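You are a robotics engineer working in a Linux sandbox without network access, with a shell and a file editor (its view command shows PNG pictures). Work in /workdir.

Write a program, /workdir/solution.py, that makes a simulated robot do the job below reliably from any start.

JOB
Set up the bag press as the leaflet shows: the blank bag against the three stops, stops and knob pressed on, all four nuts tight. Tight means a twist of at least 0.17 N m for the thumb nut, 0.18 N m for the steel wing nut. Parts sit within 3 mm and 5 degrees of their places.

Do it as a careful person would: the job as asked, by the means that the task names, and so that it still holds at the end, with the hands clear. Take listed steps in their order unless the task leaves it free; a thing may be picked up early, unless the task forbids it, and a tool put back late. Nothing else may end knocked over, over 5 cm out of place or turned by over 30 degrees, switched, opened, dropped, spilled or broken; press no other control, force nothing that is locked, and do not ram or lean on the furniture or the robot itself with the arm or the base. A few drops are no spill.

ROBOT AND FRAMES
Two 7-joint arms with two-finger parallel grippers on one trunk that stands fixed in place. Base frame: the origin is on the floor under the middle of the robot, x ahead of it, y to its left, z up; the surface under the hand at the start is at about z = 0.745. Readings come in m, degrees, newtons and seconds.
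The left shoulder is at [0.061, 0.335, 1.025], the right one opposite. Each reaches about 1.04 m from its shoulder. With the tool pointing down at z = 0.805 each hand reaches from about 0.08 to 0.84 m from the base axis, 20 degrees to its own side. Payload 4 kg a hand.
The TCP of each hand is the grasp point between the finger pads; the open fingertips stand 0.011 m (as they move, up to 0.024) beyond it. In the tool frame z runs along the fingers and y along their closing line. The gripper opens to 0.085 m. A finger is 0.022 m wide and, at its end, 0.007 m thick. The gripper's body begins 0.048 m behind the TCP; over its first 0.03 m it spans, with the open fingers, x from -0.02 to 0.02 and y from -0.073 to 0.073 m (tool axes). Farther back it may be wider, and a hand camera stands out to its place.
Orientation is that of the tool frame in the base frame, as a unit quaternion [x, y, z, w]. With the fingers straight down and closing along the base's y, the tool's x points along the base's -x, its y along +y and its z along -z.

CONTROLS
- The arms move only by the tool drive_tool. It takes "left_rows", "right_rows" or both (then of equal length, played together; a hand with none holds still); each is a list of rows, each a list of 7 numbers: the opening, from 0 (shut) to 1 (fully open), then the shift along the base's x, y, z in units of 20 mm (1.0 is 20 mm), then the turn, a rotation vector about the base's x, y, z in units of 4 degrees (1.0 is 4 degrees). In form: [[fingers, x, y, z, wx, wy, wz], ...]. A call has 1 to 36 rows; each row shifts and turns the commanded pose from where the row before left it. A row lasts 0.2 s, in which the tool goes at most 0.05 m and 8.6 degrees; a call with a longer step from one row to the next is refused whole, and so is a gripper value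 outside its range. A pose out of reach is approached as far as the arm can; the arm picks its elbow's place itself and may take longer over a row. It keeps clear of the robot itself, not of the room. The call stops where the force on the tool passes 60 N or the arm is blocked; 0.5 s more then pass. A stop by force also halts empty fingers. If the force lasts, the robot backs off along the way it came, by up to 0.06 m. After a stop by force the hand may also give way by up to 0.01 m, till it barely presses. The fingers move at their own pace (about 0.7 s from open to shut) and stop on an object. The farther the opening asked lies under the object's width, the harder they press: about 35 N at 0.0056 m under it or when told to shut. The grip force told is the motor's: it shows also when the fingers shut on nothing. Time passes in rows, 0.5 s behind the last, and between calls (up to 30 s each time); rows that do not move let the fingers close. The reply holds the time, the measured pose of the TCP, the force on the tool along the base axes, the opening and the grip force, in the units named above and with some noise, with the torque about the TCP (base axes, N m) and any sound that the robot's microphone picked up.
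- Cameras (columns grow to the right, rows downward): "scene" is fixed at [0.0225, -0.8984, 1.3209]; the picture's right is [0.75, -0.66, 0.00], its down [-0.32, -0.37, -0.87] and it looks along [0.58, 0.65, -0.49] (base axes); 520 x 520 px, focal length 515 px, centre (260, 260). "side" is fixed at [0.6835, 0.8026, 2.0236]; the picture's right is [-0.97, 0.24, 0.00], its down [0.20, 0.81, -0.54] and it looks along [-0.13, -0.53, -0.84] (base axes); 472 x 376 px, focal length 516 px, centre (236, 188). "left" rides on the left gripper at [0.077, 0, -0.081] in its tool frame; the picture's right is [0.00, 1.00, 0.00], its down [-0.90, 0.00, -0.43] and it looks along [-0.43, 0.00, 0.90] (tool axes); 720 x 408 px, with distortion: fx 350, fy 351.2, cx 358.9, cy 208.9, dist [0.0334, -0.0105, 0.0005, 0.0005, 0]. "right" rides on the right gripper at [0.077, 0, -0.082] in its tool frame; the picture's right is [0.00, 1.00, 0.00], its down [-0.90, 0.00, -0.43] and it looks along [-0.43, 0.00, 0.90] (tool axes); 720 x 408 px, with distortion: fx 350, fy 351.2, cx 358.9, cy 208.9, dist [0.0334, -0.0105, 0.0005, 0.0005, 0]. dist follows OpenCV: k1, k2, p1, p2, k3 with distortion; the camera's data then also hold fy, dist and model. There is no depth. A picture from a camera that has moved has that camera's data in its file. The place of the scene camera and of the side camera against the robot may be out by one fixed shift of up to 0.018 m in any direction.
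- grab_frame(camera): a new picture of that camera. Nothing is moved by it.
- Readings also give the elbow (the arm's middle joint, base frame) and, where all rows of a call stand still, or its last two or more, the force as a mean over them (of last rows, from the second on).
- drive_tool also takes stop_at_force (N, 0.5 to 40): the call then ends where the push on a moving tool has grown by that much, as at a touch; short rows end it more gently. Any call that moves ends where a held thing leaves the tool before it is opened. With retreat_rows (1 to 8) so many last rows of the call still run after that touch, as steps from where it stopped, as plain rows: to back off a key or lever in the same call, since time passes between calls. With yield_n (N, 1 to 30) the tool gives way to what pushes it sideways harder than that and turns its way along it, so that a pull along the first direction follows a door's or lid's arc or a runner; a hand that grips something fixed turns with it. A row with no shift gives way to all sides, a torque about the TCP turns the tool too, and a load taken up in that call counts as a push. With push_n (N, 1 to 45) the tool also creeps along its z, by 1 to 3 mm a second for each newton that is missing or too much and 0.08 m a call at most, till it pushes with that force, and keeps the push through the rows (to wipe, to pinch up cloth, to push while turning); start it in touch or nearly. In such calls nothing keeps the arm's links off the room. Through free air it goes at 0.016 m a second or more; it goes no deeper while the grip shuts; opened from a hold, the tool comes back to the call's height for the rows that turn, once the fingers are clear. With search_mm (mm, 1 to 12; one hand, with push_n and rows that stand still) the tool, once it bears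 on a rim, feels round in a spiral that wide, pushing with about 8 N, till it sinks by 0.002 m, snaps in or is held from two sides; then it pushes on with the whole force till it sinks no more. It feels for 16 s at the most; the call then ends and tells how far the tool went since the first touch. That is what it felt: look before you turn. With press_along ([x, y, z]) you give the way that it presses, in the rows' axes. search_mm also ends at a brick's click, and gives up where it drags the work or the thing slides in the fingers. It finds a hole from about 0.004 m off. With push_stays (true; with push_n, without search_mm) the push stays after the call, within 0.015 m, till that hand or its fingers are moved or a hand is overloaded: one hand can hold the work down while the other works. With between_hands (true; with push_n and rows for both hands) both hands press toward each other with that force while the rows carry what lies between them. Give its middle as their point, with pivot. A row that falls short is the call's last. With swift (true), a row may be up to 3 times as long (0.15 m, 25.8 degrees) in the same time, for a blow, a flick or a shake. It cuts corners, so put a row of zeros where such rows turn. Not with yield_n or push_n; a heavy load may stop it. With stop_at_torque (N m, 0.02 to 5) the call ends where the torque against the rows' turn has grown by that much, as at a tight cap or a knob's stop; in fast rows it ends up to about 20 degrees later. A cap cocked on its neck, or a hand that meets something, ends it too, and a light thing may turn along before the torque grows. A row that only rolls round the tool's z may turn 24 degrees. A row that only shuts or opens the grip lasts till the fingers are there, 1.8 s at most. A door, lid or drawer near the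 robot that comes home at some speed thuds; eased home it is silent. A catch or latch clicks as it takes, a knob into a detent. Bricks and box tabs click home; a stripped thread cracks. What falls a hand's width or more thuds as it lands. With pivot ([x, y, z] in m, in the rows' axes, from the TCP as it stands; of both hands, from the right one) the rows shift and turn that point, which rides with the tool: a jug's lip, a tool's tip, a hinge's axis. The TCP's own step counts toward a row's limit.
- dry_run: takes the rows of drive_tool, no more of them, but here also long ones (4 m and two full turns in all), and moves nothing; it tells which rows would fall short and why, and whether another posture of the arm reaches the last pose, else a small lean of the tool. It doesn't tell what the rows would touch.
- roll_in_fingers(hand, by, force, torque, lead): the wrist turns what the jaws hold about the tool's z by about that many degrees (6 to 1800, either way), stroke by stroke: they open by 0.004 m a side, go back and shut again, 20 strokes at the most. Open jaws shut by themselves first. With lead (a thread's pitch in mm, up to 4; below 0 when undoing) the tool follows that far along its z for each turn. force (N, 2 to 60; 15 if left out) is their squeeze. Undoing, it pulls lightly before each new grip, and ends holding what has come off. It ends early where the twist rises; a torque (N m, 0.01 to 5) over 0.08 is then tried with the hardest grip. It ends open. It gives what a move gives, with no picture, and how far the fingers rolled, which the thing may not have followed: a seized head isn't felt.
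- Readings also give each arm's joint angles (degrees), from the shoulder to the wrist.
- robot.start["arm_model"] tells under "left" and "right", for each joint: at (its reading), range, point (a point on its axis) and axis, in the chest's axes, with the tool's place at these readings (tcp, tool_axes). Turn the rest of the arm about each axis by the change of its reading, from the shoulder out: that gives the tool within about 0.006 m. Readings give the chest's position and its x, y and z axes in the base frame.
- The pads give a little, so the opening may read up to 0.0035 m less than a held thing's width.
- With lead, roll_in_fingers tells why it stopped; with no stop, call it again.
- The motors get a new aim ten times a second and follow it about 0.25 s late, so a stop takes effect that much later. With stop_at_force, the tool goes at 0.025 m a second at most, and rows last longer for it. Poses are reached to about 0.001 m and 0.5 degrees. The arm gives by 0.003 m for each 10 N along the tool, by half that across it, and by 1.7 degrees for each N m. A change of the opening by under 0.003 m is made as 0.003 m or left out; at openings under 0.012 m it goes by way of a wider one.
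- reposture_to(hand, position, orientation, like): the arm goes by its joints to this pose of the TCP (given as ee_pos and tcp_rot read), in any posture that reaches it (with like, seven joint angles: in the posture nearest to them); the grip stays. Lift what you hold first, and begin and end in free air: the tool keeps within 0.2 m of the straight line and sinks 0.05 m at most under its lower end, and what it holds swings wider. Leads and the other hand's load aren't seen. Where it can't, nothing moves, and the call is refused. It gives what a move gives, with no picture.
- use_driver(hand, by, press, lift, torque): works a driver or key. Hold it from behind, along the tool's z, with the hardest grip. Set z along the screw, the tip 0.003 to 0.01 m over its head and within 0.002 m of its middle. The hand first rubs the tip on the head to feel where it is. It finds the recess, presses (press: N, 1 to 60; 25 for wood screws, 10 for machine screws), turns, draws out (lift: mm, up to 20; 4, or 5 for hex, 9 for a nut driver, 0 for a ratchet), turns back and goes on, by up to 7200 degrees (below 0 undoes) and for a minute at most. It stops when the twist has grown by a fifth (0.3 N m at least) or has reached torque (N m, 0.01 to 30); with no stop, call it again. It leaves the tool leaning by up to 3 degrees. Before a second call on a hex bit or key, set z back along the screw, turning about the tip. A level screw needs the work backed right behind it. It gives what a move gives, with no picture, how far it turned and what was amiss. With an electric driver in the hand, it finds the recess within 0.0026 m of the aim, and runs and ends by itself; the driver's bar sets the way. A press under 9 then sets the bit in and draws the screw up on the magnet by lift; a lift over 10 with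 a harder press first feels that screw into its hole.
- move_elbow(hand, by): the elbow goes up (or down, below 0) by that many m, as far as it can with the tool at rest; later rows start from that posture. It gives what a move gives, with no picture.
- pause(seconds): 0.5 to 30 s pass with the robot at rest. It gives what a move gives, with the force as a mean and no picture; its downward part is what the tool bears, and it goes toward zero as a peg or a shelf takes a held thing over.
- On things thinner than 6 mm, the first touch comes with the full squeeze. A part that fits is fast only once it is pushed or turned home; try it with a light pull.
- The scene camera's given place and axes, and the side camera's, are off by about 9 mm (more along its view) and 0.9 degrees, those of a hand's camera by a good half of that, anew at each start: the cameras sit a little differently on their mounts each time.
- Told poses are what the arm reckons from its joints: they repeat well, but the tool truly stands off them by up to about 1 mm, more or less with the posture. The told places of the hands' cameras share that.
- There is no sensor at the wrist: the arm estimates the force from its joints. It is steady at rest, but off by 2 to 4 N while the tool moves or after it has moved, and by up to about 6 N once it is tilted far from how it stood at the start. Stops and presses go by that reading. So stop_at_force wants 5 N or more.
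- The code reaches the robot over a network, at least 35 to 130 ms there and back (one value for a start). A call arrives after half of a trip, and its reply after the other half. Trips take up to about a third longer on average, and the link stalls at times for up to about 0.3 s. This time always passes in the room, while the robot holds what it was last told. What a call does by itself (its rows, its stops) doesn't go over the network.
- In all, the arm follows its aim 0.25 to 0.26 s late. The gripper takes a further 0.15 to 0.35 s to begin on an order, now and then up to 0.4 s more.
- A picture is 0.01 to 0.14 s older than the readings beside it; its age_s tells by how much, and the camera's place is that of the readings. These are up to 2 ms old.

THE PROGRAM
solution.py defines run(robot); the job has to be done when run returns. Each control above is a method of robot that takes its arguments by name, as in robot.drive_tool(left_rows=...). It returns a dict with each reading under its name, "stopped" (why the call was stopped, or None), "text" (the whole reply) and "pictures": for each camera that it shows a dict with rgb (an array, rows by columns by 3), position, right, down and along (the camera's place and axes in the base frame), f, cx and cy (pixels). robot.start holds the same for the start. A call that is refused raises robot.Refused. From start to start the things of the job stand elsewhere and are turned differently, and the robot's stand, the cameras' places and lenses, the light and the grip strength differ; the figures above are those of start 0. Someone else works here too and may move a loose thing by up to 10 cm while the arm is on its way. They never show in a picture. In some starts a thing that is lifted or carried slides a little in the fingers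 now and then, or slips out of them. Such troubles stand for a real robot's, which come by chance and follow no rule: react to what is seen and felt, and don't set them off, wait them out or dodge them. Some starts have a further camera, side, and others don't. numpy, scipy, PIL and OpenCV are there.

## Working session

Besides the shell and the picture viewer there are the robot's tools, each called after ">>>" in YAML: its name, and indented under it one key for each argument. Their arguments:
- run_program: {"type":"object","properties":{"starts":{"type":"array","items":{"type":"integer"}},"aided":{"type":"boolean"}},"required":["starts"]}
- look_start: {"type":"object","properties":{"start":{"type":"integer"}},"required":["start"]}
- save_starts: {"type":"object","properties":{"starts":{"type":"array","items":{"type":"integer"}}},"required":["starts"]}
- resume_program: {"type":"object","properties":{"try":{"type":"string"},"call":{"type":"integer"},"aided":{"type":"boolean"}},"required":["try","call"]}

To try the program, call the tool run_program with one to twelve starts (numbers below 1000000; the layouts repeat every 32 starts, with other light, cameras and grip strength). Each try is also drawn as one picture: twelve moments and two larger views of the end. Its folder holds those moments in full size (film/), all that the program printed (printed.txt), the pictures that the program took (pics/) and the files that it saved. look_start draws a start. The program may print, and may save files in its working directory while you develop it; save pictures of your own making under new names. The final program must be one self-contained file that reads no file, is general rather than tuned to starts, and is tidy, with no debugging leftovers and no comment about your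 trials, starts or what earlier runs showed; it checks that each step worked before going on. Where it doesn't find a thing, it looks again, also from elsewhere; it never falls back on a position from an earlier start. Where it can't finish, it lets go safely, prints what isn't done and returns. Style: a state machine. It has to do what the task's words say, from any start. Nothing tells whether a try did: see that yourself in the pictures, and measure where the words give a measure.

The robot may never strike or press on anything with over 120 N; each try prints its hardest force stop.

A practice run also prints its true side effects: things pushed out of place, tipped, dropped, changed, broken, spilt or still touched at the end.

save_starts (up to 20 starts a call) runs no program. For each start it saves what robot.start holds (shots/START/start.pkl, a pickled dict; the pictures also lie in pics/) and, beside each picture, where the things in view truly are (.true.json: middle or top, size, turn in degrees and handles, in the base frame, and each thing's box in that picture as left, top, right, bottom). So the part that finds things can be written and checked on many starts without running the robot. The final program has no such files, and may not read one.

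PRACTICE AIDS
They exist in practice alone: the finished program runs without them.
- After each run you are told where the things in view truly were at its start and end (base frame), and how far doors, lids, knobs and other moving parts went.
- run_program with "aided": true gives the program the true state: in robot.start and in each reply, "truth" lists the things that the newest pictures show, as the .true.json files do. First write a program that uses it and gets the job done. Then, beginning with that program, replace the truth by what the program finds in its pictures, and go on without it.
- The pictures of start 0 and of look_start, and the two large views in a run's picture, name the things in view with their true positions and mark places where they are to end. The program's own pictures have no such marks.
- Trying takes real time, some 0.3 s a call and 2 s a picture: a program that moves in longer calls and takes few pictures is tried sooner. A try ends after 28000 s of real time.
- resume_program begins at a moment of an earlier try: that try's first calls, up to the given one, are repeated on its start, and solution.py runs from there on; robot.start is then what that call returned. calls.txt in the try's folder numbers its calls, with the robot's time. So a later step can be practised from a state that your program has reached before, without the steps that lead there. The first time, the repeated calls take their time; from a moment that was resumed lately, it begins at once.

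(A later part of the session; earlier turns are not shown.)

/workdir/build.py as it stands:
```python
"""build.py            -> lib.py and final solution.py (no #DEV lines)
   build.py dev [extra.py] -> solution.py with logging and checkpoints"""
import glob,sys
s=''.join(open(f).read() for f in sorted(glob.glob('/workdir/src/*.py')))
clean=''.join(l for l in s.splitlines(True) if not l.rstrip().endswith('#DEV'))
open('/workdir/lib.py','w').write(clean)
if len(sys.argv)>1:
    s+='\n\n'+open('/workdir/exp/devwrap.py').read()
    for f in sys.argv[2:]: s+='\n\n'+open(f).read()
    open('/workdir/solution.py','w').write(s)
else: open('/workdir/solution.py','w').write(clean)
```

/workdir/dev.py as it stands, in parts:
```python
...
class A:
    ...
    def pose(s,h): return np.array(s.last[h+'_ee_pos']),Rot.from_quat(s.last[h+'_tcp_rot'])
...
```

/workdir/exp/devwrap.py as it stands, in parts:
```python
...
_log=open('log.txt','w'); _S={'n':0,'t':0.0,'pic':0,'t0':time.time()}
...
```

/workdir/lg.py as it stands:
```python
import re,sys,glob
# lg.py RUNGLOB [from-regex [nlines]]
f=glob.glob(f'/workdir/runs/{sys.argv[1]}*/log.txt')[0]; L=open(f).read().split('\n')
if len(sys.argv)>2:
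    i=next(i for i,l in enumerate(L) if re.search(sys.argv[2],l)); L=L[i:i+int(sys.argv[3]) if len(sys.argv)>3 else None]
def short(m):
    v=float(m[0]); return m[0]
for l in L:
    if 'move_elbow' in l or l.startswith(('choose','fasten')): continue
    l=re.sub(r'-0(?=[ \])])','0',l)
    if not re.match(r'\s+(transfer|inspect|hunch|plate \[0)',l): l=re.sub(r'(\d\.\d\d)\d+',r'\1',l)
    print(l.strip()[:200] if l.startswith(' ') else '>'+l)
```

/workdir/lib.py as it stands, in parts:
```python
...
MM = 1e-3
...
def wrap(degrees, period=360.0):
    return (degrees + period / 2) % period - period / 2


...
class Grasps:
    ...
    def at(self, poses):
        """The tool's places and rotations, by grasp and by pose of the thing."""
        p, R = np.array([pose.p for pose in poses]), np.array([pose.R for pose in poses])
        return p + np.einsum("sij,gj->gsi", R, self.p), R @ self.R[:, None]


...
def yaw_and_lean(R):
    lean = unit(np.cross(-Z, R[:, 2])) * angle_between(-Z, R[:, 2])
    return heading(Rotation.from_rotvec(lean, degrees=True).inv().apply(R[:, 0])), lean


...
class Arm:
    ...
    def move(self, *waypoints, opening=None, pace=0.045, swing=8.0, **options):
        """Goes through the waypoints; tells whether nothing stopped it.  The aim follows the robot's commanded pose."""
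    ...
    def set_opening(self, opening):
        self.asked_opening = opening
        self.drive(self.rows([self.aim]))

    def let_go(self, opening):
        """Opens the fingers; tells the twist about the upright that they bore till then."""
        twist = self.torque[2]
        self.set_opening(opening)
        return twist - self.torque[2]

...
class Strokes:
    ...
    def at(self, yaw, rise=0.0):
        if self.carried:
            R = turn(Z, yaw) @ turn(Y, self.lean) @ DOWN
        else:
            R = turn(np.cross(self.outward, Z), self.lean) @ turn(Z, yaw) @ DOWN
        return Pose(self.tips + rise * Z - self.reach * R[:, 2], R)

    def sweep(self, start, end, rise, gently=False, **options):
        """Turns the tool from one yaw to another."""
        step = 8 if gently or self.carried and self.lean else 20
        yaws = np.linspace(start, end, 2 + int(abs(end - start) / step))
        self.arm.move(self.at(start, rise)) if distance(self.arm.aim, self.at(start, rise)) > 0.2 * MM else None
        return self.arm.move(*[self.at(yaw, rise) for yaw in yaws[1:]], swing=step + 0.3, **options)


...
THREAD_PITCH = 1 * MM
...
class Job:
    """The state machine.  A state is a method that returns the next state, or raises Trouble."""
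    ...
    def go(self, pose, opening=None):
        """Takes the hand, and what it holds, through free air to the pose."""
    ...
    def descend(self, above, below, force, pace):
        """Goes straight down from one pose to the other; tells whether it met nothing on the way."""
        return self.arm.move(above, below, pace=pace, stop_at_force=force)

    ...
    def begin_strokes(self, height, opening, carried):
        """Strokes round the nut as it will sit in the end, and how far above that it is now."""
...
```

>>> run_program:
  starts: [230,231,232,233,237,240,242]

```text
start 230: the program ran to its end; ended at 1725 s after 869 calls; force stops 0; side effects: none; picture: runs/035_start230/film.png
truly, at the start (base frame, m): screen rest middle [0.528, -0.338, 0.765], turned 169.0 degrees; screen rest middle [0.351, -0.281, 0.762], turned -2.0 degrees; hinge block middle [0.527, -0.264, 0.764], turned -167.0 degrees; hinge block middle [0.775, -0.339, 0.764], turned 76.0 degrees; hinge bar middle [0.638, 0.282, 0.776], turned -90.0 degrees; hinge keeper middle [0.757, -0.399, 0.758], turned -44.0 degrees; hinge keeper middle [0.518, -0.491, 0.758], turned 108.0 degrees; flat paper bag middle [0.704, 0.29, 0.815], turned -90.0 degrees; small printing screen middle [0.477, 0.346, 0.768], turned -10.0 degrees; clamp jaw middle [0.529, -0.382, 0.759], turned -90.0 degrees; clamp jaw middle [0.529, -0.444, 0.759], turned -90.0 degrees; small squeegee middle [0.626, -0.322, 0.787], turned -4.0 degrees; register stop middle [0.367, -0.218, 0.763], turned 163.0 degrees; register stop middle [0.43, -0.265, 0.763], turned 22.0 degrees; register stop middle [0.427, -0.351, 0.763], turned 135.0 degrees; thumb nut middle [0.467, -0.245, 0.762],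 turned -90.0 degrees
truly, at the end (base frame, m): screen rest middle [0.452, 0.053, 0.783], turned -90.0 degrees; screen rest middle [0.451, -0.112, 0.783], turned -90.0 degrees; hinge block middle [0.666, 0.088, 0.782], turned -90.0 degrees; hinge block middle [0.666, -0.149, 0.782], turned -90.0 degrees; hinge bar middle [0.64, -0.031, 0.794], turned -90.0 degrees; hinge keeper middle [0.666, 0.087, 0.797], turned -91.0 degrees; hinge keeper middle [0.665, -0.149, 0.797], turned -90.0 degrees; flat paper bag middle [0.545, -0.051, 0.773], turned -90.0 degrees; small printing screen middle [0.546, -0.031, 0.789], turned -91.0 degrees; clamp jaw middle [0.644, 0.023, 0.795], turned -90.0 degrees; clamp jaw middle [0.644, -0.086, 0.795], turned -90.0 degrees; small squeegee middle [0.409, -0.03, 0.807], turned 90.0 degrees; register stop middle [0.479, 0.092, 0.781], turned -133.0 degrees; register stop middle [0.548, 0.105, 0.781], turned 12.0 degrees; register stop middle [0.478, -0.152, 0.781], turned -133.0 degrees; thumb nut middle [0.669, 0.088, 0.81], turned -51.0 degrees
thumb nut: it does not get tight
The bag press is set up.
left 0 t 1725 real 2269 calls 869

start 231: the program ran to its end; ended at 2685 s after 1326 calls; force stops 0; side effects: none; picture: runs/035_start231/film.png
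truly, at the start (base frame, m): screen rest middle [0.632, -0.196, 0.765], turned 56.0 degrees; screen rest middle [0.519, -0.473, 0.761], turned -15.0 degrees; hinge block middle [0.77, -0.299, 0.764], turned 112.0 degrees; hinge block middle [0.633, -0.456, 0.763], turned -178.0 degrees; hinge bar middle [0.638, 0.332, 0.776], turned -90.0 degrees; hinge keeper middle [0.351, -0.385, 0.755], turned -3.0 degrees; hinge keeper middle [0.524, -0.266, 0.758], turned 172.0 degrees; flat paper bag middle [0.704, 0.34, 0.815], turned -90.0 degrees; small printing screen middle [0.466, 0.352, 0.768], turned -98.0 degrees; clamp jaw middle [0.529, -0.332, 0.759], turned -90.0 degrees; clamp jaw middle [0.529, -0.394, 0.759], turned -90.0 degrees; small squeegee middle [0.697, -0.29, 0.789], turned -90.0 degrees; register stop middle [0.377, -0.196, 0.763], turned 54.0 degrees; register stop middle [0.409, -0.278, 0.763], turned 41.0 degrees; register stop middle [0.37, -0.316, 0.763], turned 135.0 degrees; thumb nut middle [0.427, -0.212, 0.762], turned 109.0 degrees
truly, at the end (base frame, m): screen rest middle [0.449, 0.103, 0.783], turned -90.0 degrees; screen rest middle [0.449, -0.064, 0.783], turned -91.0 degrees; hinge block middle [0.664, 0.138, 0.782], turned -91.0 degrees; hinge block middle [0.664, -0.099, 0.782], turned -90.0 degrees; hinge bar middle [0.638, 0.019, 0.794], turned -90.0 degrees; hinge keeper middle [0.664, -0.099, 0.797], turned -90.0 degrees; hinge keeper middle [0.664, 0.138, 0.797], turned -90.0 degrees; flat paper bag middle [0.544, -0.001, 0.773], turned -90.0 degrees; small printing screen middle [0.544, 0.019, 0.789], turned -90.0 degrees; clamp jaw middle [0.642, 0.074, 0.795], turned -90.0 degrees; clamp jaw middle [0.641, -0.036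, 0.795], turned -90.0 degrees; small squeegee middle [0.407, 0.02, 0.807], turned -90.0 degrees; register stop middle [0.546, 0.154, 0.781], turned -38.0 degrees; register stop middle [0.476, 0.141, 0.781], turned -44.0 degrees; register stop middle [0.476, -0.103, 0.781], turned -127.0 degrees; thumb nut middle [0.667, 0.137, 0.81], turned 126.0 degrees
rest: it is not where it was seen
thumb nut: it does not get tight
thumb nut: it does not get tight
thumb nut: it does not get tight
thumb nut: it does not get tight
thumb nut: it does not get tight
thumb nut: it does not get tight
thumb nut: it does not get tight
jaw: it slipped out of the fingers
The bag press is set up.
left 0 t 2685 real 3511 calls 1326

start 232: the program ran to its end; ended at 1722 s after 759 calls; force stops 0; side effects: none; picture: runs/035_start232/film.png
truly, at the start (base frame, m): screen rest middle [0.481, -0.332, 0.765], turned -150.0 degrees; screen rest middle [0.427, -0.495, 0.765], turned 146.0 degrees; hinge block middle [0.534, -0.225, 0.764], turned -6.0 degrees; hinge block middle [0.689, -0.343, 0.764], turned 176.0 degrees; hinge bar middle [0.588, 0.282, 0.776], turned -90.0 degrees; hinge keeper middle [0.682, -0.416, 0.758], turned 180.0 degrees; hinge keeper middle [0.743, -0.325, 0.758], turned 23.0 degrees; flat paper bag middle [0.654, 0.29, 0.815], turned -90.0 degrees; small printing screen middle [0.398, 0.335, 0.768], turned 0.0 degrees; clamp jaw middle [0.479, -0.382, 0.759], turned -90.0 degrees; clamp jaw middle [0.479, -0.444, 0.759], turned -90.0 degrees; small squeegee middle [0.647, -0.34, 0.789], turned -90.0 degrees; register stop middle [0.36, -0.245, 0.763], turned -90.0 degrees; register stop middle [0.33, -0.307, 0.763], turned 105.0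 degrees; register stop middle [0.36, -0.369, 0.763], turned -90.0 degrees; thumb nut middle [0.416, -0.229, 0.762], turned -28.0 degrees
truly, at the end (base frame, m): screen rest middle [0.401, 0.053, 0.783], turned -90.0 degrees; screen rest middle [0.401, -0.113, 0.783], turned -90.0 degrees; hinge block middle [0.615, 0.089, 0.782], turned -93.0 degrees; hinge block middle [0.615, -0.148, 0.782], turned -88.0 degrees; hinge bar middle [0.589, -0.029, 0.794], turned -90.0 degrees; hinge keeper middle [0.615, 0.088, 0.797], turned -90.0 degrees; hinge keeper middle [0.615, -0.148, 0.797], turned -87.0 degrees; flat paper bag middle [0.496, -0.049, 0.773], turned -90.0 degrees; small printing screen middle [0.496, -0.026, 0.794], turned -90.0 degrees; clamp jaw middle [0.594, 0.027, 0.802], turned -90.0 degrees; clamp jaw middle [0.445, 0.21, 0.759], turned 0.0 degrees; small squeegee middle [0.647, -0.34, 0.789], turned -90.0 degrees; register stop middle [0.498, 0.105, 0.781], turned 0.0 degrees; register stop middle [0.428, 0.092, 0.781], turned 142.0 degrees; register stop middle [0.428, -0.152, 0.781], turned 4.0 degrees; thumb nut middle [0.619, 0.088, 0.81], turned -70.0 degrees
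keeper: the arm found no way
keeper: the arm found no way
screen: it does not sit at its place
jaw: it does not go down
jaw: it does not go down
jaw: it does not go down
jaw: it does not go down
jaw: it does not go down
jaw: it does not go down
jaw: it does not go down
jaw: it does not go down
Not done: jaw, jaw, wing nut, wing nut, knob, squeegee
left 6 t 1722 real 2768 calls 759

start 233: the program ran to its end; ended at 1863 s after 897 calls; force stops 1, the hardest at 60 N; side effects: none; picture: runs/035_start233/film.png
truly, at the start (base frame, m): screen rest middle [0.674, -0.229, 0.765], turned -115.0 degrees; screen rest middle [0.591, -0.479, 0.765], turned 165.0 degrees; hinge block middle [0.61, -0.245, 0.764], turned -90.0 degrees; hinge block middle [0.587, -0.316, 0.764], turned 160.0 degrees; hinge bar middle [0.638, 0.282, 0.776], turned -90.0 degrees; hinge keeper middle [0.761, -0.377, 0.758], turned -2.0 degrees; hinge keeper middle [0.505, -0.5, 0.758], turned -167.0 degrees; flat paper bag middle [0.704, 0.29, 0.815], turned -90.0 degrees; small printing screen middle [0.495, 0.282, 0.768], turned -90.0 degrees; clamp jaw middle [0.529, -0.382, 0.759], turned -90.0 degrees; clamp jaw middle [0.529, -0.444, 0.759], turned -90.0 degrees; small squeegee middle [0.662, -0.404, 0.787], turned -92.0 degrees; register stop middle [0.41, -0.245, 0.763], turned -90.0 degrees; register stop middle [0.366, -0.284, 0.763], turned 157.0 degrees; register stop middle [0.381, -0.37, 0.763], turned 82.0 degrees; thumb nut middle [0.467, -0.245, 0.762], turned -90.0 degrees
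truly, at the end (base frame, m): screen rest middle [0.451, 0.053, 0.783], turned -90.0 degrees; screen rest middle [0.451, -0.112, 0.783], turned -90.0 degrees; hinge block middle [0.666, 0.089, 0.782], turned -92.0 degrees; hinge block middle [0.666, -0.147, 0.782], turned -90.0 degrees; hinge bar middle [0.64, -0.027, 0.794], turned -90.0 degrees; hinge keeper middle [0.665, -0.147, 0.797], turned -90.0 degrees; hinge keeper middle [0.666, 0.089, 0.797], turned -93.0 degrees; flat paper bag middle [0.546, -0.051, 0.773], turned -90.0 degrees; small printing screen middle [0.546, -0.027, 0.789], turned -90.0 degrees; clamp jaw middle [0.644, 0.027, 0.795], turned -90.0 degrees; clamp jaw middle [0.643, -0.083, 0.795], turned -90.0 degrees; small squeegee middle [0.409, -0.031, 0.807], turned 90.0 degrees; register stop middle [0.547, 0.106, 0.781], turned 120.0 degrees; register stop middle [0.478, 0.093, 0.781], turned -66.0 degrees; register stop middle [0.478, -0.151, 0.781], turned 70.0 degrees; thumb nut middle [0.668, 0.089, 0.811], turned -28.0 degrees
stop: it is not where it was seen
keeper: it does not go down
screen: it does not sit at its place
wing nut: it slipped out of the fingers
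The bag press is set up.
left 0 t 1863 real 2838 calls 897

start 237: the program ran to its end; ended at 2133 s after 1079 calls; force stops 0; side effects: none; picture: runs/035_start237/film.png
truly, at the start (base frame, m): screen rest middle [0.667, -0.536, 0.765], turned -60.0 degrees; screen rest middle [0.375, -0.362, 0.765], turned 161.0 degrees; hinge block middle [0.59, -0.309, 0.764], turned 78.0 degrees; hinge block middle [0.61, -0.357, 0.764], turned -90.0 degrees; hinge bar middle [0.638, 0.232, 0.776], turned -90.0 degrees; hinge keeper middle [0.61, -0.419, 0.758], turned -90.0 degrees; hinge keeper middle [0.537, -0.379, 0.758], turned 115.0 degrees; flat paper bag middle [0.704, 0.24, 0.815], turned -90.0 degrees; small printing screen middle [0.468, 0.326, 0.768], turned 9.0 degrees; clamp jaw middle [0.529, -0.432, 0.759], turned -90.0 degrees; clamp jaw middle [0.529, -0.494, 0.759], turned -90.0 degrees; small squeegee middle [0.723, -0.436, 0.787], turned -118.0 degrees; register stop middle [0.41, -0.295, 0.763], turned -90.0 degrees; register stop middle [0.423, -0.346, 0.763], turned -146.0 degrees; register stop middle [0.372, -0.414, 0.763], turned -104.0 degrees; thumb nut middle [0.478, -0.281, 0.762], turned 121.0 degrees
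truly, at the end (base frame, m): screen rest middle [0.451, -0.162, 0.783], turned -90.0 degrees; screen rest middle [0.453, 0.003, 0.783], turned -90.0 degrees; hinge block middle [0.667, 0.038, 0.782], turned -93.0 degrees; hinge block middle [0.666, -0.199, 0.782], turned -90.0 degrees; hinge bar middle [0.64, -0.081, 0.794], turned -91.0 degrees; hinge keeper middle [0.666, -0.199, 0.797], turned -90.0 degrees; hinge keeper middle [0.667, 0.037, 0.797], turned -91.0 degrees; flat paper bag middle [0.547, -0.099, 0.773], turned -91.0 degrees; small printing screen middle [0.547, -0.08, 0.789], turned -91.0 degrees; clamp jaw middle [0.644, -0.026, 0.795], turned -91.0 degrees; clamp jaw middle [0.644, -0.136, 0.795], turned -91.0 degrees; small squeegee middle [0.409, -0.079, 0.807], turned -91.0 degrees; register stop middle [0.55, 0.055, 0.781], turned -24.0 degrees; register stop middle [0.48, 0.042, 0.781], turned -155.0 degrees; register stop middle [0.478, -0.202, 0.781], turned -115.0 degrees; thumb nut middle [0.67, 0.037, 0.81], turned -178.0 degrees
hinge bar: it does not go down
thumb nut: the arm found no way
thumb nut: it does not get tight
thumb nut: it does not get tight
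thumb nut: it does not get tight
wing nut: it is not where it was seen
The bag press is set up.
left 0 t 2133 real 2906 calls 1079

start 240: the program ran to its end; ended at 2673 s after 1217 calls; force stops 0; side effects: none; picture: runs/035_start240/film.png
truly, at the start (base frame, m): screen rest middle [0.71, -0.352, 0.765], turned 91.0 degrees; screen rest middle [0.79, -0.398, 0.765], turned 140.0 degrees; hinge block middle [0.696, -0.192, 0.764], turned -23.0 degrees; hinge block middle [0.64, -0.275, 0.764], turned 138.0 degrees; hinge bar middle [0.738, 0.332, 0.776], turned -90.0 degrees; hinge keeper middle [0.867, -0.355, 0.758], turned 147.0 degrees; hinge keeper middle [0.897, -0.274, 0.758], turned 93.0 degrees; flat paper bag middle [0.804, 0.34, 0.815], turned -90.0 degrees; small printing screen middle [0.578, 0.357, 0.768], turned -68.0 degrees; clamp jaw middle [0.629, -0.332, 0.759], turned -90.0 degrees; clamp jaw middle [0.629, -0.394, 0.759], turned -90.0 degrees; small squeegee middle [0.775, -0.228, 0.787], turned -127.0 degrees; register stop middle [0.51, -0.195, 0.763], turned -90.0 degrees; register stop middle [0.507, -0.236, 0.763], turned 95.0 degrees; register stop middle [0.51, -0.293, 0.763], turned 121.0 degrees; thumb nut middle [0.567, -0.21, 0.762], turned 24.0 degrees
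truly, at the end (base frame, m): screen rest middle [0.549, 0.103, 0.783], turned -90.0 degrees; screen rest middle [0.548, -0.064, 0.783], turned -90.0 degrees; hinge block middle [0.763, 0.138, 0.782], turned -92.0 degrees; hinge block middle [0.763, -0.099, 0.782], turned -91.0 degrees; hinge bar middle [0.737, 0.02, 0.794], turned -90.0 degrees; hinge keeper middle [0.763, -0.099, 0.797], turned -90.0 degrees; hinge keeper middle [0.763, 0.138, 0.797], turned -92.0 degrees; flat paper bag middle [0.643, -0.002, 0.773], turned -90.0 degrees; small printing screen middle [0.644, 0.021, 0.789], turned -90.0 degrees; clamp jaw middle [0.741, 0.076, 0.795], turned -89.0 degrees; clamp jaw middle [0.741, -0.034, 0.795], turned -90.0 degrees; small squeegee middle [0.507, 0.02, 0.807], turned -90.0 degrees; register stop middle [0.576, -0.103, 0.781], turned -156.0 degrees; register stop middle [0.646, 0.154, 0.781], turned 81.0 degrees; register stop middle [0.576, 0.141, 0.781], turned -144.0 degrees; thumb nut middle [0.767, 0.137, 0.813], turned -138.0 degrees
stop: it slipped out of the fingers
stop: it is not where it was seen
hinge block: it slipped out of the fingers
hinge bar: it slipped out of the fingers
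hinge bar: the fingers did not shut on it
hinge bar: the fingers did not shut on it
hinge bar: it does not go down
keeper: it found no way there; nothing moved
thumb nut: the arm found no way
thumb nut: it does not get tight
The bag press is set up.
left 0 t 2673 real 3495 calls 1216

start 242: the program ran to its end; ended at 2005 s after 1030 calls; force stops 0; side effects: none; picture: runs/035_start242/film.png
truly, at the start (base frame, m): screen rest middle [0.69, -0.341, 0.765], turned -119.0 degrees; screen rest middle [0.412, -0.413, 0.765], turned 108.0 degrees; hinge block middle [0.702, -0.421, 0.764], turned 1.0 degrees; hinge block middle [0.65, -0.418, 0.764], turned 16.0 degrees; hinge bar middle [0.688, 0.232, 0.776], turned -90.0 degrees; hinge keeper middle [0.416, -0.318, 0.758], turned 2.0 degrees; hinge keeper middle [0.692, -0.52, 0.758], turned -58.0 degrees; flat paper bag middle [0.754, 0.24, 0.815], turned -90.0 degrees; small printing screen middle [0.514, 0.185, 0.768], turned 89.0 degrees; clamp jaw middle [0.579, -0.432, 0.759], turned -90.0 degrees; clamp jaw middle [0.579, -0.494, 0.759], turned -90.0 degrees; small squeegee middle [0.792, -0.48, 0.787], turned 175.0 degrees; register stop middle [0.46, -0.295, 0.763], turned -90.0 degrees; register stop middle [0.454, -0.333, 0.763], turned -96.0 degrees; register stop middle [0.464, -0.448, 0.763], turned 132.0 degrees; thumb nut middle [0.517, -0.295, 0.762], turned -90.0 degrees
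truly, at the end (base frame, m): screen rest middle [0.501, 0.003, 0.783], turned -90.0 degrees; screen rest middle [0.5, -0.163, 0.783], turned -90.0 degrees; hinge block middle [0.716, 0.038, 0.782], turned -91.0 degrees; hinge block middle [0.715, -0.199, 0.782], turned -88.0 degrees; hinge bar middle [0.69, -0.08, 0.794], turned -90.0 degrees; hinge keeper middle [0.715, 0.038, 0.797], turned -91.0 degrees; hinge keeper middle [0.715, -0.198, 0.797], turned -90.0 degrees; flat paper bag middle [0.595, -0.101, 0.773], turned -90.0 degrees; small printing screen middle [0.595, -0.08, 0.789], turned -90.0 degrees; clamp jaw middle [0.507, -0.323, 0.762], turned 150.0 degrees; clamp jaw middle [0.695, -0.025, 0.795], turned -90.0 degrees; small squeegee middle [0.792, -0.48, 0.787], turned 175.0 degrees; register stop middle [0.598, 0.055, 0.781], turned -21.0 degrees; register stop middle [0.528, 0.042, 0.781], turned -103.0 degrees; register stop middle [0.528, -0.202, 0.781], turned -164.0 degrees; thumb nut middle [0.719, 0.037, 0.81], turned 9.0 degrees
stop: it does not sit at its place
hinge block: it has been moved
hinge block: it is not where it was seen
jaw: it slipped out of the fingers
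jaw: it is not where it was seen
jaw: it slipped out of the fingers
jaw: it is not where it was seen
Not done: jaw, wing nut, wing nut, knob, squeegee
left 5 t 2005 real 2457 calls 1030
```

```bash
cd /workdir && for s in 230 231 237 240; do echo == $s; awk '/^screw_thumb_nut/{p=1; printf "\n%s: ", $0} /^(check|recover) /{p=0} p&&/strokes/{printf "%s |", $0} p&&/twist/{printf " %s", $2} p&&/TROUBLE/{printf " TROUBLE"}' runs/035_start$s/log.txt; echo; done
```

```text
== 230

screw_thumb_nut thumb nut #290 t547 v55 left:    strokes left 0 128.0 -12.0 5.6 | 0.21 -0.04 0.1 -0.02 0.1 -0.05 0.17 0.01 0.05 0.14 -0.06 -0.03 0.09 0.13 0.04 0.29 -0.05 0.07 0.04 -0.04 0.06 0.02 0.03 -0.03 -0.01 0.11 0.15 0.04 TROUBLE
screw_thumb_nut thumb nut #426 t810 v56 left:    strokes left 0 -42.1 -182.1 0 | 0.26 0.26
screw_thumb_nut thumb nut #460 t884 v61 right:    strokes right 0 177.1 -142.9 5.3 | 0.03 0 -0.09 0 -0.06 -0.08 0.17 0.24 0.25
== 231

screw_thumb_nut thumb nut #338 t706 v62 left:    strokes left 0 131.9 -8.1 5.4 | -0.01 -0.01 0.08 0.01 0.03 0.05 0.03 0 0.01 0.11 0.08 -0.06 0.03 0.01 0.02 0.41 0.19 0.14 0.19 0.04 0.15 0.13 0.05 -0.05 -0.14 -0.13 -0.1 TROUBLE
screw_thumb_nut thumb nut #469 t956 v63 left:    strokes left 0 131.9 -8.1 0 | -0.13 -0.12 -0.1 -0.15 0 -0.2 -0.16 -0.07 -0.15 -0.11 0.01 -0.16 -0.04 TROUBLE
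screw_thumb_nut thumb nut #534 t1081 v64 left:    strokes left 0 131.9 -8.1 0 | 0.01 -0.27 -0.06 -0.12 -0.17 -0.05 -0.02 -0.04 -0.15 -0.16 -0.28 -0.04 -0.01 TROUBLE
screw_thumb_nut thumb nut #595 t1207 v65 left:    strokes left 0 131.9 -8.1 0 | -0.04 0.08 -0.08 0.05 -0.03 0.03 -0.23 0.07 -0.01 -0.03 -0.23 0.05 0.16 TROUBLE
screw_thumb_nut thumb nut #656 t1330 v66 left:    strokes left 0 131.9 -8.1 0 | 0.03 -0.13 0 0.01 0.04 0.06 0.09 0.03 0.12 -0.06 0.07 0.1 0.14 TROUBLE
screw_thumb_nut thumb nut #721 t1447 v67 left:    strokes left 0 131.9 -8.1 0 | 0.02 0.07 -0.02 0.14 0.06 0.14 0 -0.01 0.16 0.05 0.2 0.11 0.2 TROUBLE
screw_thumb_nut thumb nut #782 t1562 v68 left:    strokes left 0 131.9 -8.1 0 | 0.07 0 0.11 0.19 0.11 0.16 0.06 0.17 0.34 0.08 0.23 0.01 0.05 TROUBLE
screw_thumb_nut thumb nut #843 t1681 v69 left:    strokes left 0 131.8 -8.2 0 | 0.28 0.14 0.14 0.24 0.12 0.25 0.16 0.18 0 0.13 0.2 0.2
screw_thumb_nut thumb nut #917 t1829 v74 right:    strokes right 0 181.3 -138.7 5.3 | -0.1 0 -0.05 0.1 -0.03 0.05 0.37 0.35
== 237

screw_thumb_nut thumb nut #312 t604 v60 right:    strokes right 0 131.6 -8.4 5.9 | TROUBLE
screw_thumb_nut thumb nut #323 t624 v61 left:    strokes left 0 -46.1 -186.1 6.4 | -0.01 -0.03 -0.04 0.06 -0.08 -0.06 -0.1 0.06 0.08 0.04 -0.06 -0.25 0.09 -0.14 0.11 0.46 0.06 0.17 0 -0.26 -0.2 0 0.03 -0.27 -0.16 -0.2 -0.11 0 0.09 0.04 TROUBLE
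screw_thumb_nut thumb nut #474 t921 v62 left:    strokes left 0 -46.1 -186.1 0 | 0.02 0 -0.26 -0.02 0.04 -0.14 -0.15 -0.25 0.04 -0.1 -0.05 -0.04 -0.04 TROUBLE
screw_thumb_nut thumb nut #537 t1047 v63 left:    strokes left 0 -46.1 -186.1 0 | 0.16 -0.29 -0.09 -0.07 -0.05 0.09 0.07 0.07 -0.29 0.05 -0.16 0.16 0 TROUBLE
screw_thumb_nut thumb nut #600 t1170 v64 left:    strokes left 0 -46.2 -186.2 1.025 | 0 0 0.04 0.1 0.3 0.23
screw_thumb_nut thumb nut #653 t1267 v69 right:    strokes right 0 172.6 -147.4 5.9 | 0.07 0.1 -0.15 0.05 0 0.06 0.1 0.31 0.37
== 240

screw_thumb_nut thumb nut #484 t954 v92 left:    strokes left -10 54.4 -25.6 4.8 | 0.12 -0.04 0.09 0.1 0.11 0.1 0.12 0.1 -0.01 0.15 0.35 0.28
screw_thumb_nut thumb nut #568 t1166 v97 right:    strokes right -10 78.6 -41.4 5.5 | TROUBLE
screw_thumb_nut thumb nut #578 t1180 v98 right:    strokes right -10 38.5 -41.5 5.5 | 0.15 0.12 0.06 -0.07 0.13 0.11 -0.08 0.05 0.06 0.1 0.16 0.14 0.06 0.06 0.05 0.02 0.06 0.12 0.08 0.07 -0.02 0.03 0.02 -0.06 -0.15 -0.09 -0.21 -0.01 0.01 0.09 -0.08 0.14 0.1 0.08 0.12 0.05 0.11 0.14 0.08 0.03 0.1 0.1 0.1 0.14 0.17 0.18 0.17 0.21 TROUBLE
screw_thumb_nut thumb nut #806 t1846 v99 right:    strokes right -10 38.4 -41.6 0 | 0.25 0.17 0.24 0.15 0.21 0.23
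```

```bash
cd /workdir && cat src/c_arm.py
```

```text
# ---------------------------------------------------------------- the arms

def tool_rotation(yaw, lean=(0, 0, 0)):
    """The tool pointing down with its camera toward the yaw, then leant by a level rotation vector."""
    return Rotation.from_rotvec(lean, degrees=True).as_matrix() @ turn(Z, yaw) @ DOWN


def yaw_and_lean(R):
    lean = unit(np.cross(-Z, R[:, 2])) * angle_between(-Z, R[:, 2])
    return heading(Rotation.from_rotvec(lean, degrees=True).inv().apply(R[:, 0])), lean


def distance(a, b):
    """One figure for how far two poses lie apart: a degree counts as a millimetre."""
    return np.linalg.norm(a.p - b.p) + np.linalg.norm(rotation_vector(a.R @ b.R.T)) * MM


class Arm:
    """One arm with its gripper and its camera."""

    def __init__(self, robot, side):
        self.robot, self.side = robot, side
        self.outward = -Y if side == "right" else Y
        self.shoulder = SHOULDER * (1, self.outward[1], 1)
        self.easy_spot = 0.75 * self.shoulder + 0.45 * X
        self.read(robot.start)
        self.aim, self.yaw = self.pose, yaw_and_lean(self.pose.R)[0]
        self.asked_opening = self.opening
        self.told_camera = self.pose.inv @ View(robot.start["pictures"][side]).told
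        self.mount, self.grey = Pose(), np.ones(3)
        self.missed = []

    def read(self, reply):
        def value(name):
            return np.array(reply[f"{self.side}_{name}"], float)

        self.reply = reply
        self.pose = Pose(value("ee_pos"), Rotation.from_quat(value("tcp_rot")).as_matrix())
        self.opening, self.force, self.torque = float(value("opening")), value("contact_force"), value("ft_torque")
        self.elbow = value("elbow")

    def posture(self, p, R):
        """With the elbow upright: the wrist's distance from the shoulder, and its twist, bend and winding."""
        def signed(a, b, about):
            return np.degrees(np.arctan2((np.cross(a, b) * about).sum(-1), (a * b).sum(-1)))

        along = R[..., 2]
        reach = p - WRIST_BEHIND * along - self.shoulder
        span = np.linalg.norm(reach, axis=-1, keepdims=True)
        elbow_axis = unit(np.cross(Z, reach))
        cosine = np.clip((span ** 2 + FOREARM ** 2 - UPPER_ARM ** 2) / (2 * span * FOREARM), -1, 1)
        forearm = (cosine * reach - np.sqrt(1 - cosine ** 2) * np.cross(reach, elbow_axis)) / span
        hinge = unit(np.cross(forearm, along))
        return span[..., 0], signed(elbow_axis, hinge, forearm), signed(forearm, along, hinge), signed(hinge, -R[..., 1], -along)

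    def strain(self, p, R):
        """How awkward these poses are for the arm: 0 where it is at ease, infinite out of its reach."""
        span, twist, bend, wind = self.posture(p, R)
        strain = (ramp(span, 0.7, 0.726) + ramp(span, 0.3, 0.255) + 2 * ramp(bend, 22, 8) + ramp(bend, 100, 112)
                  + ramp(np.abs(twist), 60, 115) + 0.3 * ramp(np.abs(wind), 90, 155) + 2 * ramp(np.abs(wind), 155, 180))
        for pose in self.missed:
            strain = strain + 8 * (np.linalg.norm(p - pose.p, axis=-1) < 0.06) * ((R * pose.R).sum((-2, -1)) > 2.7)
        apart = np.linalg.norm((p - WRIST_BEHIND * R[..., 2] - self.shoulder * (1, -1, 1))[..., :2], axis=-1)
        return np.where((span > 0.255) & (span < 0.726) & (bend < 112) & (np.abs(twist) < 115) & (apart > 0.21), strain, np.inf)

    def winding(self, pose, yaw):
        """How far the wrist is wound at this pose with this unwrapped yaw."""
        plain = yaw - heading(pose.p - WRIST_BEHIND * pose.R[:, 2] - self.shoulder)
        return plain + np.clip(wrap(self.posture(pose.p, pose.R)[3] - plain), -60, 60)

    def course(self, waypoints, pace=0.045, swing=8.0):
        """Poses from the aim through the waypoints, a row apart, each with its unwrapped yaw."""
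        here, yaw = self.aim, self.yaw
        steps = []
        for there in waypoints:
            lean = yaw_and_lean(here.R)[1]
            new_yaw, new_lean = yaw_and_lean(there.R)
            new_yaw = yaw + wrap(new_yaw - yaw)
            if np.linalg.norm(there.p - here.p) > 0.1 or abs(new_yaw - yaw) > 20:
                new_yaw -= 360 * round(self.winding(there, new_yaw) / 360)
            sweep = abs(new_yaw - yaw) + np.linalg.norm(new_lean - lean)
            count = int(np.ceil(max(np.linalg.norm(there.p - here.p) / pace, sweep / swing, 1e-6)))
            for s in np.arange(1, count + 1) / count:
                part_yaw = yaw + s * (new_yaw - yaw)
                steps.append((Pose(here.p + s * (there.p - here.p), tool_rotation(part_yaw, lean + s * (new_lean - lean))), part_yaw))
            here, yaw = there, new_yaw
        return steps

    def rows(self, poses):
        return [[float(np.clip(self.asked_opening / FULL_OPENING, 0, 1)), *((b.p - a.p) / 0.02).tolist(),
                 *(rotation_vector(b.R @ a.R.T) / 4).tolist()] for a, b in zip([self.aim] + poses, poses)]

    def drive(self, rows, **options):
        self.read(self.robot.drive_tool(**{f"{self.side}_rows": rows}, **options))
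        return self.reply["stopped"]

    def take_pose_as_aim(self):
        """After a call that ended elsewhere than planned: the last joint tells which way the wrist is wound."""
        self.aim, self.yaw = self.pose, yaw_and_lean(self.pose.R)[0]
        wound = -self.outward[1] * self.reply[f"{self.side}_joint angles"][6]
        self.yaw += 360 * round((wound - self.winding(self.pose, self.yaw)) / 360)

    def move(self, *waypoints, opening=None, pace=0.045, swing=8.0, **options):
        """Goes through the waypoints; tells whether nothing stopped it.  The aim follows the robot's commanded pose."""
        if opening is not None:
            self.asked_opening = opening
        steps = self.course(waypoints, pace, swing)
        for first in range(0, len(steps), 36):
            poses = [pose for pose, _ in steps[first:first + 36]]
            stopped = self.drive(self.rows(poses), **options)
            if stopped and "row's line" in stopped and "stop_at_force" in options:
                along = unit(poses[-1].p - ([self.aim] + poses)[-2].p)
                self.aim = poses[-1].shifted(along * (along @ (self.pose.p - poses[-1].p)))
                return False
            if stopped or "now the measured one" in self.reply["text"]:
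                self.take_pose_as_aim()
                return False
            self.aim, self.yaw = steps[first + len(poses) - 1]
        log_miss(self)  #DEV
        return True

    def trim(self):
        """In free air, takes up half of what the aim and the measured pose have drifted apart."""
        half_turn = Rotation.from_rotvec(rotation_vector(self.pose.R @ self.aim.R.T) / 2, degrees=True).as_matrix()
        self.aim = Pose((self.aim.p + self.pose.p) / 2, half_turn @ self.aim.R)

    def set_opening(self, opening):
        self.asked_opening = opening
        self.drive(self.rows([self.aim]))

    def let_go(self, opening):
        """Opens the fingers; tells the twist about the upright that they bore till then."""
        twist = self.torque[2]
        self.set_opening(opening)
        return twist - self.torque[2]

    def feel_down(self, force):
        """Presses down, and feels round in a spiral where it bears on a rim."""
        self.drive(self.rows([self.aim] * 2), push_n=force, search_mm=4, press_along=[0, 0, -1])
        self.take_pose_as_aim()

    def raise_elbow(self):
        """Brings the elbow back upright if it has swung aside."""
        reach = self.pose.p - WRIST_BEHIND * self.pose.R[:, 2] - self.shoulder
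        along = unit(reach)
        bulge = self.elbow - self.shoulder - along * (along @ (self.elbow - self.shoulder))
        upright = unit(Z - along * along[2]) * np.linalg.norm(bulge)
        if angle_between(bulge, upright) > 25 and upright[2] - bulge[2] > 0.012:
            self.read(self.robot.move_elbow(hand=self.side, by=float(upright[2] - bulge[2])))
            self.take_pose_as_aim()

    def unwind(self):
        """From free air, goes by its joints to an easy posture high over the bench."""
        home = Pose(self.shoulder + (0.36, 0, 0.09), DOWN)
        self.read(self.robot.reposture_to(hand=self.side, position=home.p.tolist(), like=[0, 15, 0, 85, 0, 80, 0],
                                          orientation=Rotation.from_matrix(home.R).as_quat().tolist()))
        self.aim, self.yaw = home, 0.0

    def picture(self):
        return self.robot.grab_frame(camera=self.side)["pictures"][self.side]

    def view(self, picture, opening=None):
        view = View(picture, self.mount, self.grey)
        view.hand = view.told @ self.told_camera.inv
        view.blockers = [(finger_shape(round((opening or self.opening) / MM)), view.hand, 0.6 * MM)]
        return view

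    def look(self):
        return self.view(self.picture())
```

```bash
cd /workdir && ls runs/035_start231 | grep -v -E '^(v[0-9]|ck_)' ; sed -n 400,412p runs/035_start231/calls.txt | cut -c1-300; python3 lg.py 035_start231 'screw_thumb_nut' 50; grep -n "class Strokes" -A75 src/g_plan.py
```

```text
calls.txt
film
film.png
log.txt
pics
printed.txt
solution.py
400 825.1 s drive_tool
401 827.0 s drive_tool
402 829.4 s drive_tool
403 831.5 s drive_tool
404 832.3 s drive_tool
405 834.8 s drive_tool
406 836.8 s drive_tool
407 839.2 s drive_tool
408 840.4 s drive_tool
409 841.2 s drive_tool
410 843.6 s drive_tool
411 845.6 s drive_tool
412 848.1 s drive_tool
>screw_thumb_nut thumb nut #338 t706 v62 left
strokes left 0 131.9 -8.1 5.4
stroke 5.4 [-0.86 0.65 -1.12] [-5.2 0.9 0.9] [-0.04 -0.06 -0.1]
twist -0.01
stroke 5.0 [-0.86 0.25 -1.33] [-4.3 -1.1 -1] [0.06 -0.1 -0.11]
twist -0.01
stroke 4.6 [-0.46 0.65 -1.34] [-4.6 -1.9 0.2] [0.24 -0.06 -0.07]
twist 0.08
stroke 4.2 [-0.56 0.55 -1.25] [-3.8 -0.6 -1.3] [-0.09 -0.16 -0.1]
twist 0.01
stroke 3.8 [-0.76 0.45 -0.86] [-2.5 -0.1 -1.3] [-0.12 0.01 -0.15]
twist 0.03
stroke 3.5 [-0.86 0.45 -1.67] [-3.8 -1.7 -1.3] [0.18 -0.2 -0.12]
twist 0.05
stroke 3.1 [-0.76 0.45 -0.68] [-3.3 -1.8 -1.8] [0.11 -0.09 -0.2]
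twist 0.03
stroke 2.7 [-0.56 0.45 -1.39] [-4.7 -1 -1.4] [0.05 -0.17 -0.07]
twist 0
stroke 2.3 [-0.86 0.45 -0.90] [-4.3 -0.8 -0.4] [0.05 -0.2 -0.11]
twist 0.01
stroke 1.89 [0.23 0.55 -2.1] [-3.7 -0.9 -1.5] [-0.1 -0.41 -0.12]
twist 0.11
stroke 1.50 [-0.56 0.45 -1.83] [-4.7 -0.3 -1.7] [-0.02 -0.12 -0.08]
twist 0.08
stroke 1.11 [-0.06 0.55 -1.94] [-3.0 -1.4 -1.5] [0 -0.24 -0.11]
twist -0.06
stroke 0.73 [-0.46 0.65 -1.65] [-5.5 -1.2 -1.6] [0.38 -0.27 -0.05]
twist 0.03
stroke 0.34 [-0.06 0.55 -1.56] [-3.5 -0.8 -1.3] [0.05 -0.14 -0.19]
twist 0.01
stroke -0.04 [-0.06 0.45 -2.1] [-4.0 -0.9 -2.1] [-0.06 -0.32 -0.21]
twist 0.02
stroke -0.43 [0.33 0.75 -1.32] [-1.1 -0.9 -1] [-0.13 -0.02 0.24]
twist 0.41
stroke -0.82 [0.33 0.65 -1.42] [-2.3 -1.6 -1.6] [0.14 -0.16 0.06]
twist 0.19
stroke -1.21 [0.53 0.55 -1.02] [-1.2 -0.9 -1.4] [0.06 -0.07 -0.05]
twist 0.14
stroke -1.60 [0.23 0.65 -1.02] [-3.1 -1 -0.1] [0.21 -0.36 -0.04]
twist 0.19
stroke -1.99 [0.33 0.85 -1.22] [-2.0 -0.7 -0.7] [0.09 -0.13 0.05]
twist 0.04
stroke -2.4 [0.83 0.65 -1.42] [0.5 -2.5 -1.6] [0.22 -0.19 -0.03]
twist 0.15
stroke -2.8 [0.33 0.55 -1.22] [-1.6 -0.3 -0.9] [-0.05 -0.28 -0.11]
twist 0.13
stroke -3.2 [0.43 0.75 -1.22] [-1.8 -0.1 -2.7] [-0.13 -0.28 -0.13]
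twist 0.05
stroke -3.5 [0.23 0.55 -1.12] [-3.8 -0.2 0] [0 -0.22 -0.21]
twist -0.05
356:class Strokes:
357-    """The tool's poses round a nut, by their yaw; the lean either turns with the nut or stays toward the shoulder."""
358-
359-    def __init__(self, world, arm, nut, height, opening, lean, carried):
360-        self.arm, self.lean, self.carried = arm, lean, carried
361-        self.tips, self.reach = nut.pose.p + height * Z, fingertip(0.022)
362-        self.outward = unit((nut.pose.p - arm.shoulder) * (1, 1, 0))
363-        yaws = heading(self.outward) + np.arange(-160, 161, 10)
364-        poses = [self.at(yaw) for yaw in yaws]
365-        free = [arm.strain(pose.p, pose.R) < 2.6 and abs(arm.winding(pose, yaw)) < 166
366-                and world.clearance(hand_boxes(opening), pose, nut) > 2 * MM for pose, yaw in zip(poses, yaws)]
367-        runs = [[yaw for _, yaw in run] for ok, run in itertools.groupby(zip(free, yaws), key=lambda pair: pair[0]) if ok]
368-        run = max(runs, key=len, default=[0])
369-        self.last, self.first = run[0], run[-1]
370-
371-    def at(self, yaw, rise=0.0):
372-        if self.carried:
373-            R = turn(Z, yaw) @ turn(Y, self.lean) @ DOWN
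374-        else:
375-            R = turn(np.cross(self.outward, Z), self.lean) @ turn(Z, yaw) @ DOWN
376-        return Pose(self.tips + rise * Z - self.reach * R[:, 2], R)
377-
378-    def sweep(self, start, end, rise, gently=False, **options):
379-        """Turns the tool from one yaw to another."""
380-        step = 8 if gently or self.carried and self.lean else 20
381-        yaws = np.linspace(start, end, 2 + int(abs(end - start) / step))
382-        self.arm.move(self.at(start, rise)) if distance(self.arm.aim, self.at(start, rise)) > 0.2 * MM else None
383-        return self.arm.move(*[self.at(yaw, rise) for yaw in yaws[1:]], swing=step + 0.3, **options)
384-
385-
386-def plan_strokes(world, arms, nut, height, opening, carried):
387-    """The widest and least leaning strokes that an arm can make round the nut, or None."""
388-    leans = (0, -10, -16, -22, -28, 22) if carried else (0, 4, 8, 12, 16)
389-    enough = 60 if carried else 230
390-    options = []
391-    for (arm, bias), lean in itertools.product(arms.items(), leans):
392-        strokes = Strokes(world, arm, nut, height, opening, lean, carried)
393-        if strokes.first - strokes.last >= enough:
394-            options.append((bias + abs(lean) / 6 + 300 / (strokes.first - strokes.last), strokes))
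395-    return min(options, key=lambda option: option[0], default=(0, None))[1]
```

```bash
cd /workdir && cat conf.sh exp/h20.py; ls runs/035_start231/ck_03*; ls runs/035_start240/ck_04* runs/035_start240/ck_05*; grep -n "thumb nut" runs/035_start240/log.txt | head -30
```

```text
#!/bin/bash
# conf.sh RUN CALL 'extra json' [hook]
printf '{"resume":["/workdir/runs/%s/ck_%04d.pkl"],%s}' $1 $2 "$3" > /workdir/tmp/conf.json; cd /workdir; ls runs/$1/ck_$(printf %04d $2).pkl; python3 build.py dev $4
def HOOK(job):
    old_plan,old_choose=Job.plan,Job.choose
    def plan(self):
        nxt=old_plan(self)
        if self.thing.kind is WING_NUT and self.transfer.final:
            log('UPRIGHT',self.thing.pose.tilt); self.thing.base=self.world.mat; self.steps.pop(0); return self.choose
        return nxt
    def choose(self):
        if not _S.get('waited'):
            _S['waited']=1
            if self.world.one(BAR).place[0]<0.85: self.steps=[s for s in self.steps if s.kind is WING_NUT]
            t=time.time()
            for _ in range(20):
                self.robot.pause(seconds=30)
                if time.time()-t>240: break
            log('waited',time.time()-t,_S['t'])
        return old_choose(self)
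    Job.plan,Job.choose=plan,choose
runs/035_start231/ck_0308.pkl
runs/035_start231/ck_0310.pkl
runs/035_start231/ck_0315.pkl
runs/035_start231/ck_0319.pkl
runs/035_start231/ck_0330.pkl
runs/035_start231/ck_0332.pkl
runs/035_start231/ck_0338.pkl
runs/035_start240/ck_0401.pkl
runs/035_start240/ck_0408.pkl
runs/035_start240/ck_0419.pkl
runs/035_start240/ck_0421.pkl
runs/035_start240/ck_0426.pkl
runs/035_start240/ck_0430.pkl
runs/035_start240/ck_0436.pkl
runs/035_start240/ck_0452.pkl
runs/035_start240/ck_0454.pkl
runs/035_start240/ck_0460.pkl
runs/035_start240/ck_0465.pkl
runs/035_start240/ck_0476.pkl
runs/035_start240/ck_0478.pkl
runs/035_start240/ck_0484.pkl
runs/035_start240/ck_0545.pkl
runs/035_start240/ck_0549.pkl
runs/035_start240/ck_0560.pkl
runs/035_start240/ck_0562.pkl
runs/035_start240/ck_0568.pkl
runs/035_start240/ck_0574.pkl
runs/035_start240/ck_0578.pkl
20:      thumb nut [230.5 -78.6 -9.6] -3.0 0.527 1.217
31:   hunch [0.557 -0.265 0.762] (thumb nut 1.244)
106:      thumb nut [229.7 -78.9 -9.6] -3.0 0.527 1.217
111:      thumb nut [285.9 -91.5 -10.0] -5.1 0 1.244
422:choose thumb nut #465 t911 v88 right
423:inspect thumb nut #465 t911 v88 right
424:   inspect thumb nut ([-1.214 -0.654 -0.353] [0.566 -0.211 0.754] -5.9 0 1.148)
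425:plan thumb nut #470 t922 v89 left
427:grasp thumb nut #470 t922 v89 left
430:carry thumb nut #476 t931 v90 left
433:seat thumb nut #478 t935 v92 left
436:fasten thumb nut #484 t954 v92 left
437:screw_thumb_nut thumb nut #484 t954 v92 left
463:check thumb nut #545 t1124 v92 left
465:choose thumb nut #549 t1127 v93 left
466:inspect thumb nut #549 t1127 v93 left
467:   inspect thumb nut ([1.292 -0.906 0] [0.556 -0.268 0.754] 8.6 0 1.197)
468:plan thumb nut #554 t1137 v94 right
470:grasp thumb nut #554 t1137 v94 right
473:carry thumb nut #560 t1146 v95 right
476:seat thumb nut #562 t1149 v97 right
479:fasten thumb nut #568 t1166 v97 right
480:screw_thumb_nut thumb nut #568 t1166 v97 right
489:recover thumb nut #574 t1176 v97 right
490:choose thumb nut #574 t1176 v97 right
491:inspect thumb nut #574 t1176 v97 right
493:fasten thumb nut #578 t1180 v98 right
494:screw_thumb_nut thumb nut #578 t1180 v98 right
593:recover thumb nut #796 t1837 v98 right
594:choose thumb nut #798 t1839 v98 right
```

```bash
cd /workdir && cat > exp/h21.py <<'E'
def HOOK(job):
    def screw(self):
        strokes, rise = self.begin_strokes(6.5 * MM, 0.034, True)
        arm, first, last = self.arm, strokes.first, strokes.last
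        self.go(strokes.at(first, rise + 0.03), 0.034)
        self.descend(strokes.at(first, rise + 0.028), strokes.at(first, rise), 12, 0.005)
        n=0
        while rise > -3 * THREAD_PITCH:
            n+=1
            arm.set_opening(0.015); o1=arm.opening; g=arm.reply[arm.side+'_gripper_force']
            if n==2 or rise<-1.8*MM and n%2:
                prof=[]
                for y in np.arange(first-5,first-66,-5):
                    arm.move(strokes.at(y,max(rise,0))); prof.append((round(arm.opening*1e3,1),round(arm.torque[2],2),round(wrap(yaw_and_lean(arm.pose.R)[0]-y),1)))
                _log.write(f'   prof {prof}\n'.replace('np.float64',''))
                strokes.sweep(y,last,max(rise,0))
            else: strokes.sweep(first, last, max(rise, 0))
            o2=arm.opening
            twist = arm.let_go(0.034)
            _log.write(f'   n {n} rise {rise/MM:.1f} shut {o1*1e3:.2f} end {o2*1e3:.2f} g {g} twist {twist:.2f}\n'); _log.flush()
            rise -= (first - last) / 360 * THREAD_PITCH
            strokes.sweep(last, first, max(rise, 0))
        return None
    Job.screw_thumb_nut=screw
E
./conf.sh 035_start231 338 '"real":900,"troubles":1' exp/h21.py
```

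```text
runs/035_start231/ck_0338.pkl
```

>>> resume_program:
  try: "035_start231"
  call: 338

```text
start 231: the program ran to its end; ended at 934 s after 130 calls; force stops 0; side effects: none; picture: runs/036_start231/film.png
truly, at the start (base frame, m): screen rest middle [0.632, -0.196, 0.765], turned 56.0 degrees; screen rest middle [0.519, -0.473, 0.761], turned -15.0 degrees; hinge block middle [0.77, -0.299, 0.764], turned 112.0 degrees; hinge block middle [0.633, -0.456, 0.763], turned -178.0 degrees; hinge bar middle [0.638, 0.332, 0.776], turned -90.0 degrees; hinge keeper middle [0.351, -0.385, 0.755], turned -3.0 degrees; hinge keeper middle [0.524, -0.266, 0.758], turned 172.0 degrees; flat paper bag middle [0.704, 0.34, 0.815], turned -90.0 degrees; small printing screen middle [0.466, 0.352, 0.768], turned -98.0 degrees; clamp jaw middle [0.529, -0.332, 0.759], turned -90.0 degrees; clamp jaw middle [0.529, -0.394, 0.759], turned -90.0 degrees; small squeegee middle [0.697, -0.29, 0.789], turned -90.0 degrees; register stop middle [0.377, -0.196, 0.763], turned 54.0 degrees; register stop middle [0.409, -0.278, 0.763], turned 41.0 degrees; register stop middle [0.37, -0.316, 0.763], turned 135.0 degrees; thumb nut middle [0.427, -0.212, 0.762], turned 109.0 degrees
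truly, at the end (base frame, m): screen rest middle [0.451, 0.103, 0.783], turned -90.0 degrees; screen rest middle [0.451, -0.063, 0.783], turned -90.0 degrees; hinge block middle [0.665, 0.139, 0.782], turned -90.0 degrees; hinge block middle [0.665, -0.098, 0.782], turned -90.0 degrees; hinge bar middle [0.639, 0.021, 0.794], turned -90.0 degrees; hinge keeper middle [0.665, -0.098, 0.797], turned -90.0 degrees; hinge keeper middle [0.665, 0.139, 0.797], turned -90.0 degrees; flat paper bag middle [0.704, 0.34, 0.815], turned -90.0 degrees; small printing screen middle [0.466, 0.352, 0.768], turned -98.0 degrees; clamp jaw middle [0.529, -0.332, 0.759], turned -90.0 degrees; clamp jaw middle [0.529, -0.394, 0.759], turned -90.0 degrees; small squeegee middle [0.697, -0.29, 0.789], turned -90.0 degrees; register stop middle [0.547, 0.155, 0.781], turned -38.0 degrees; register stop middle [0.478, 0.142, 0.781], turned -44.0 degrees; register stop middle [0.478, -0.102, 0.781], turned -127.0 degrees; thumb nut middle [0.668, 0.138, 0.81], turned 146.0 degrees
left 10 t 934 real 350 calls 468
```

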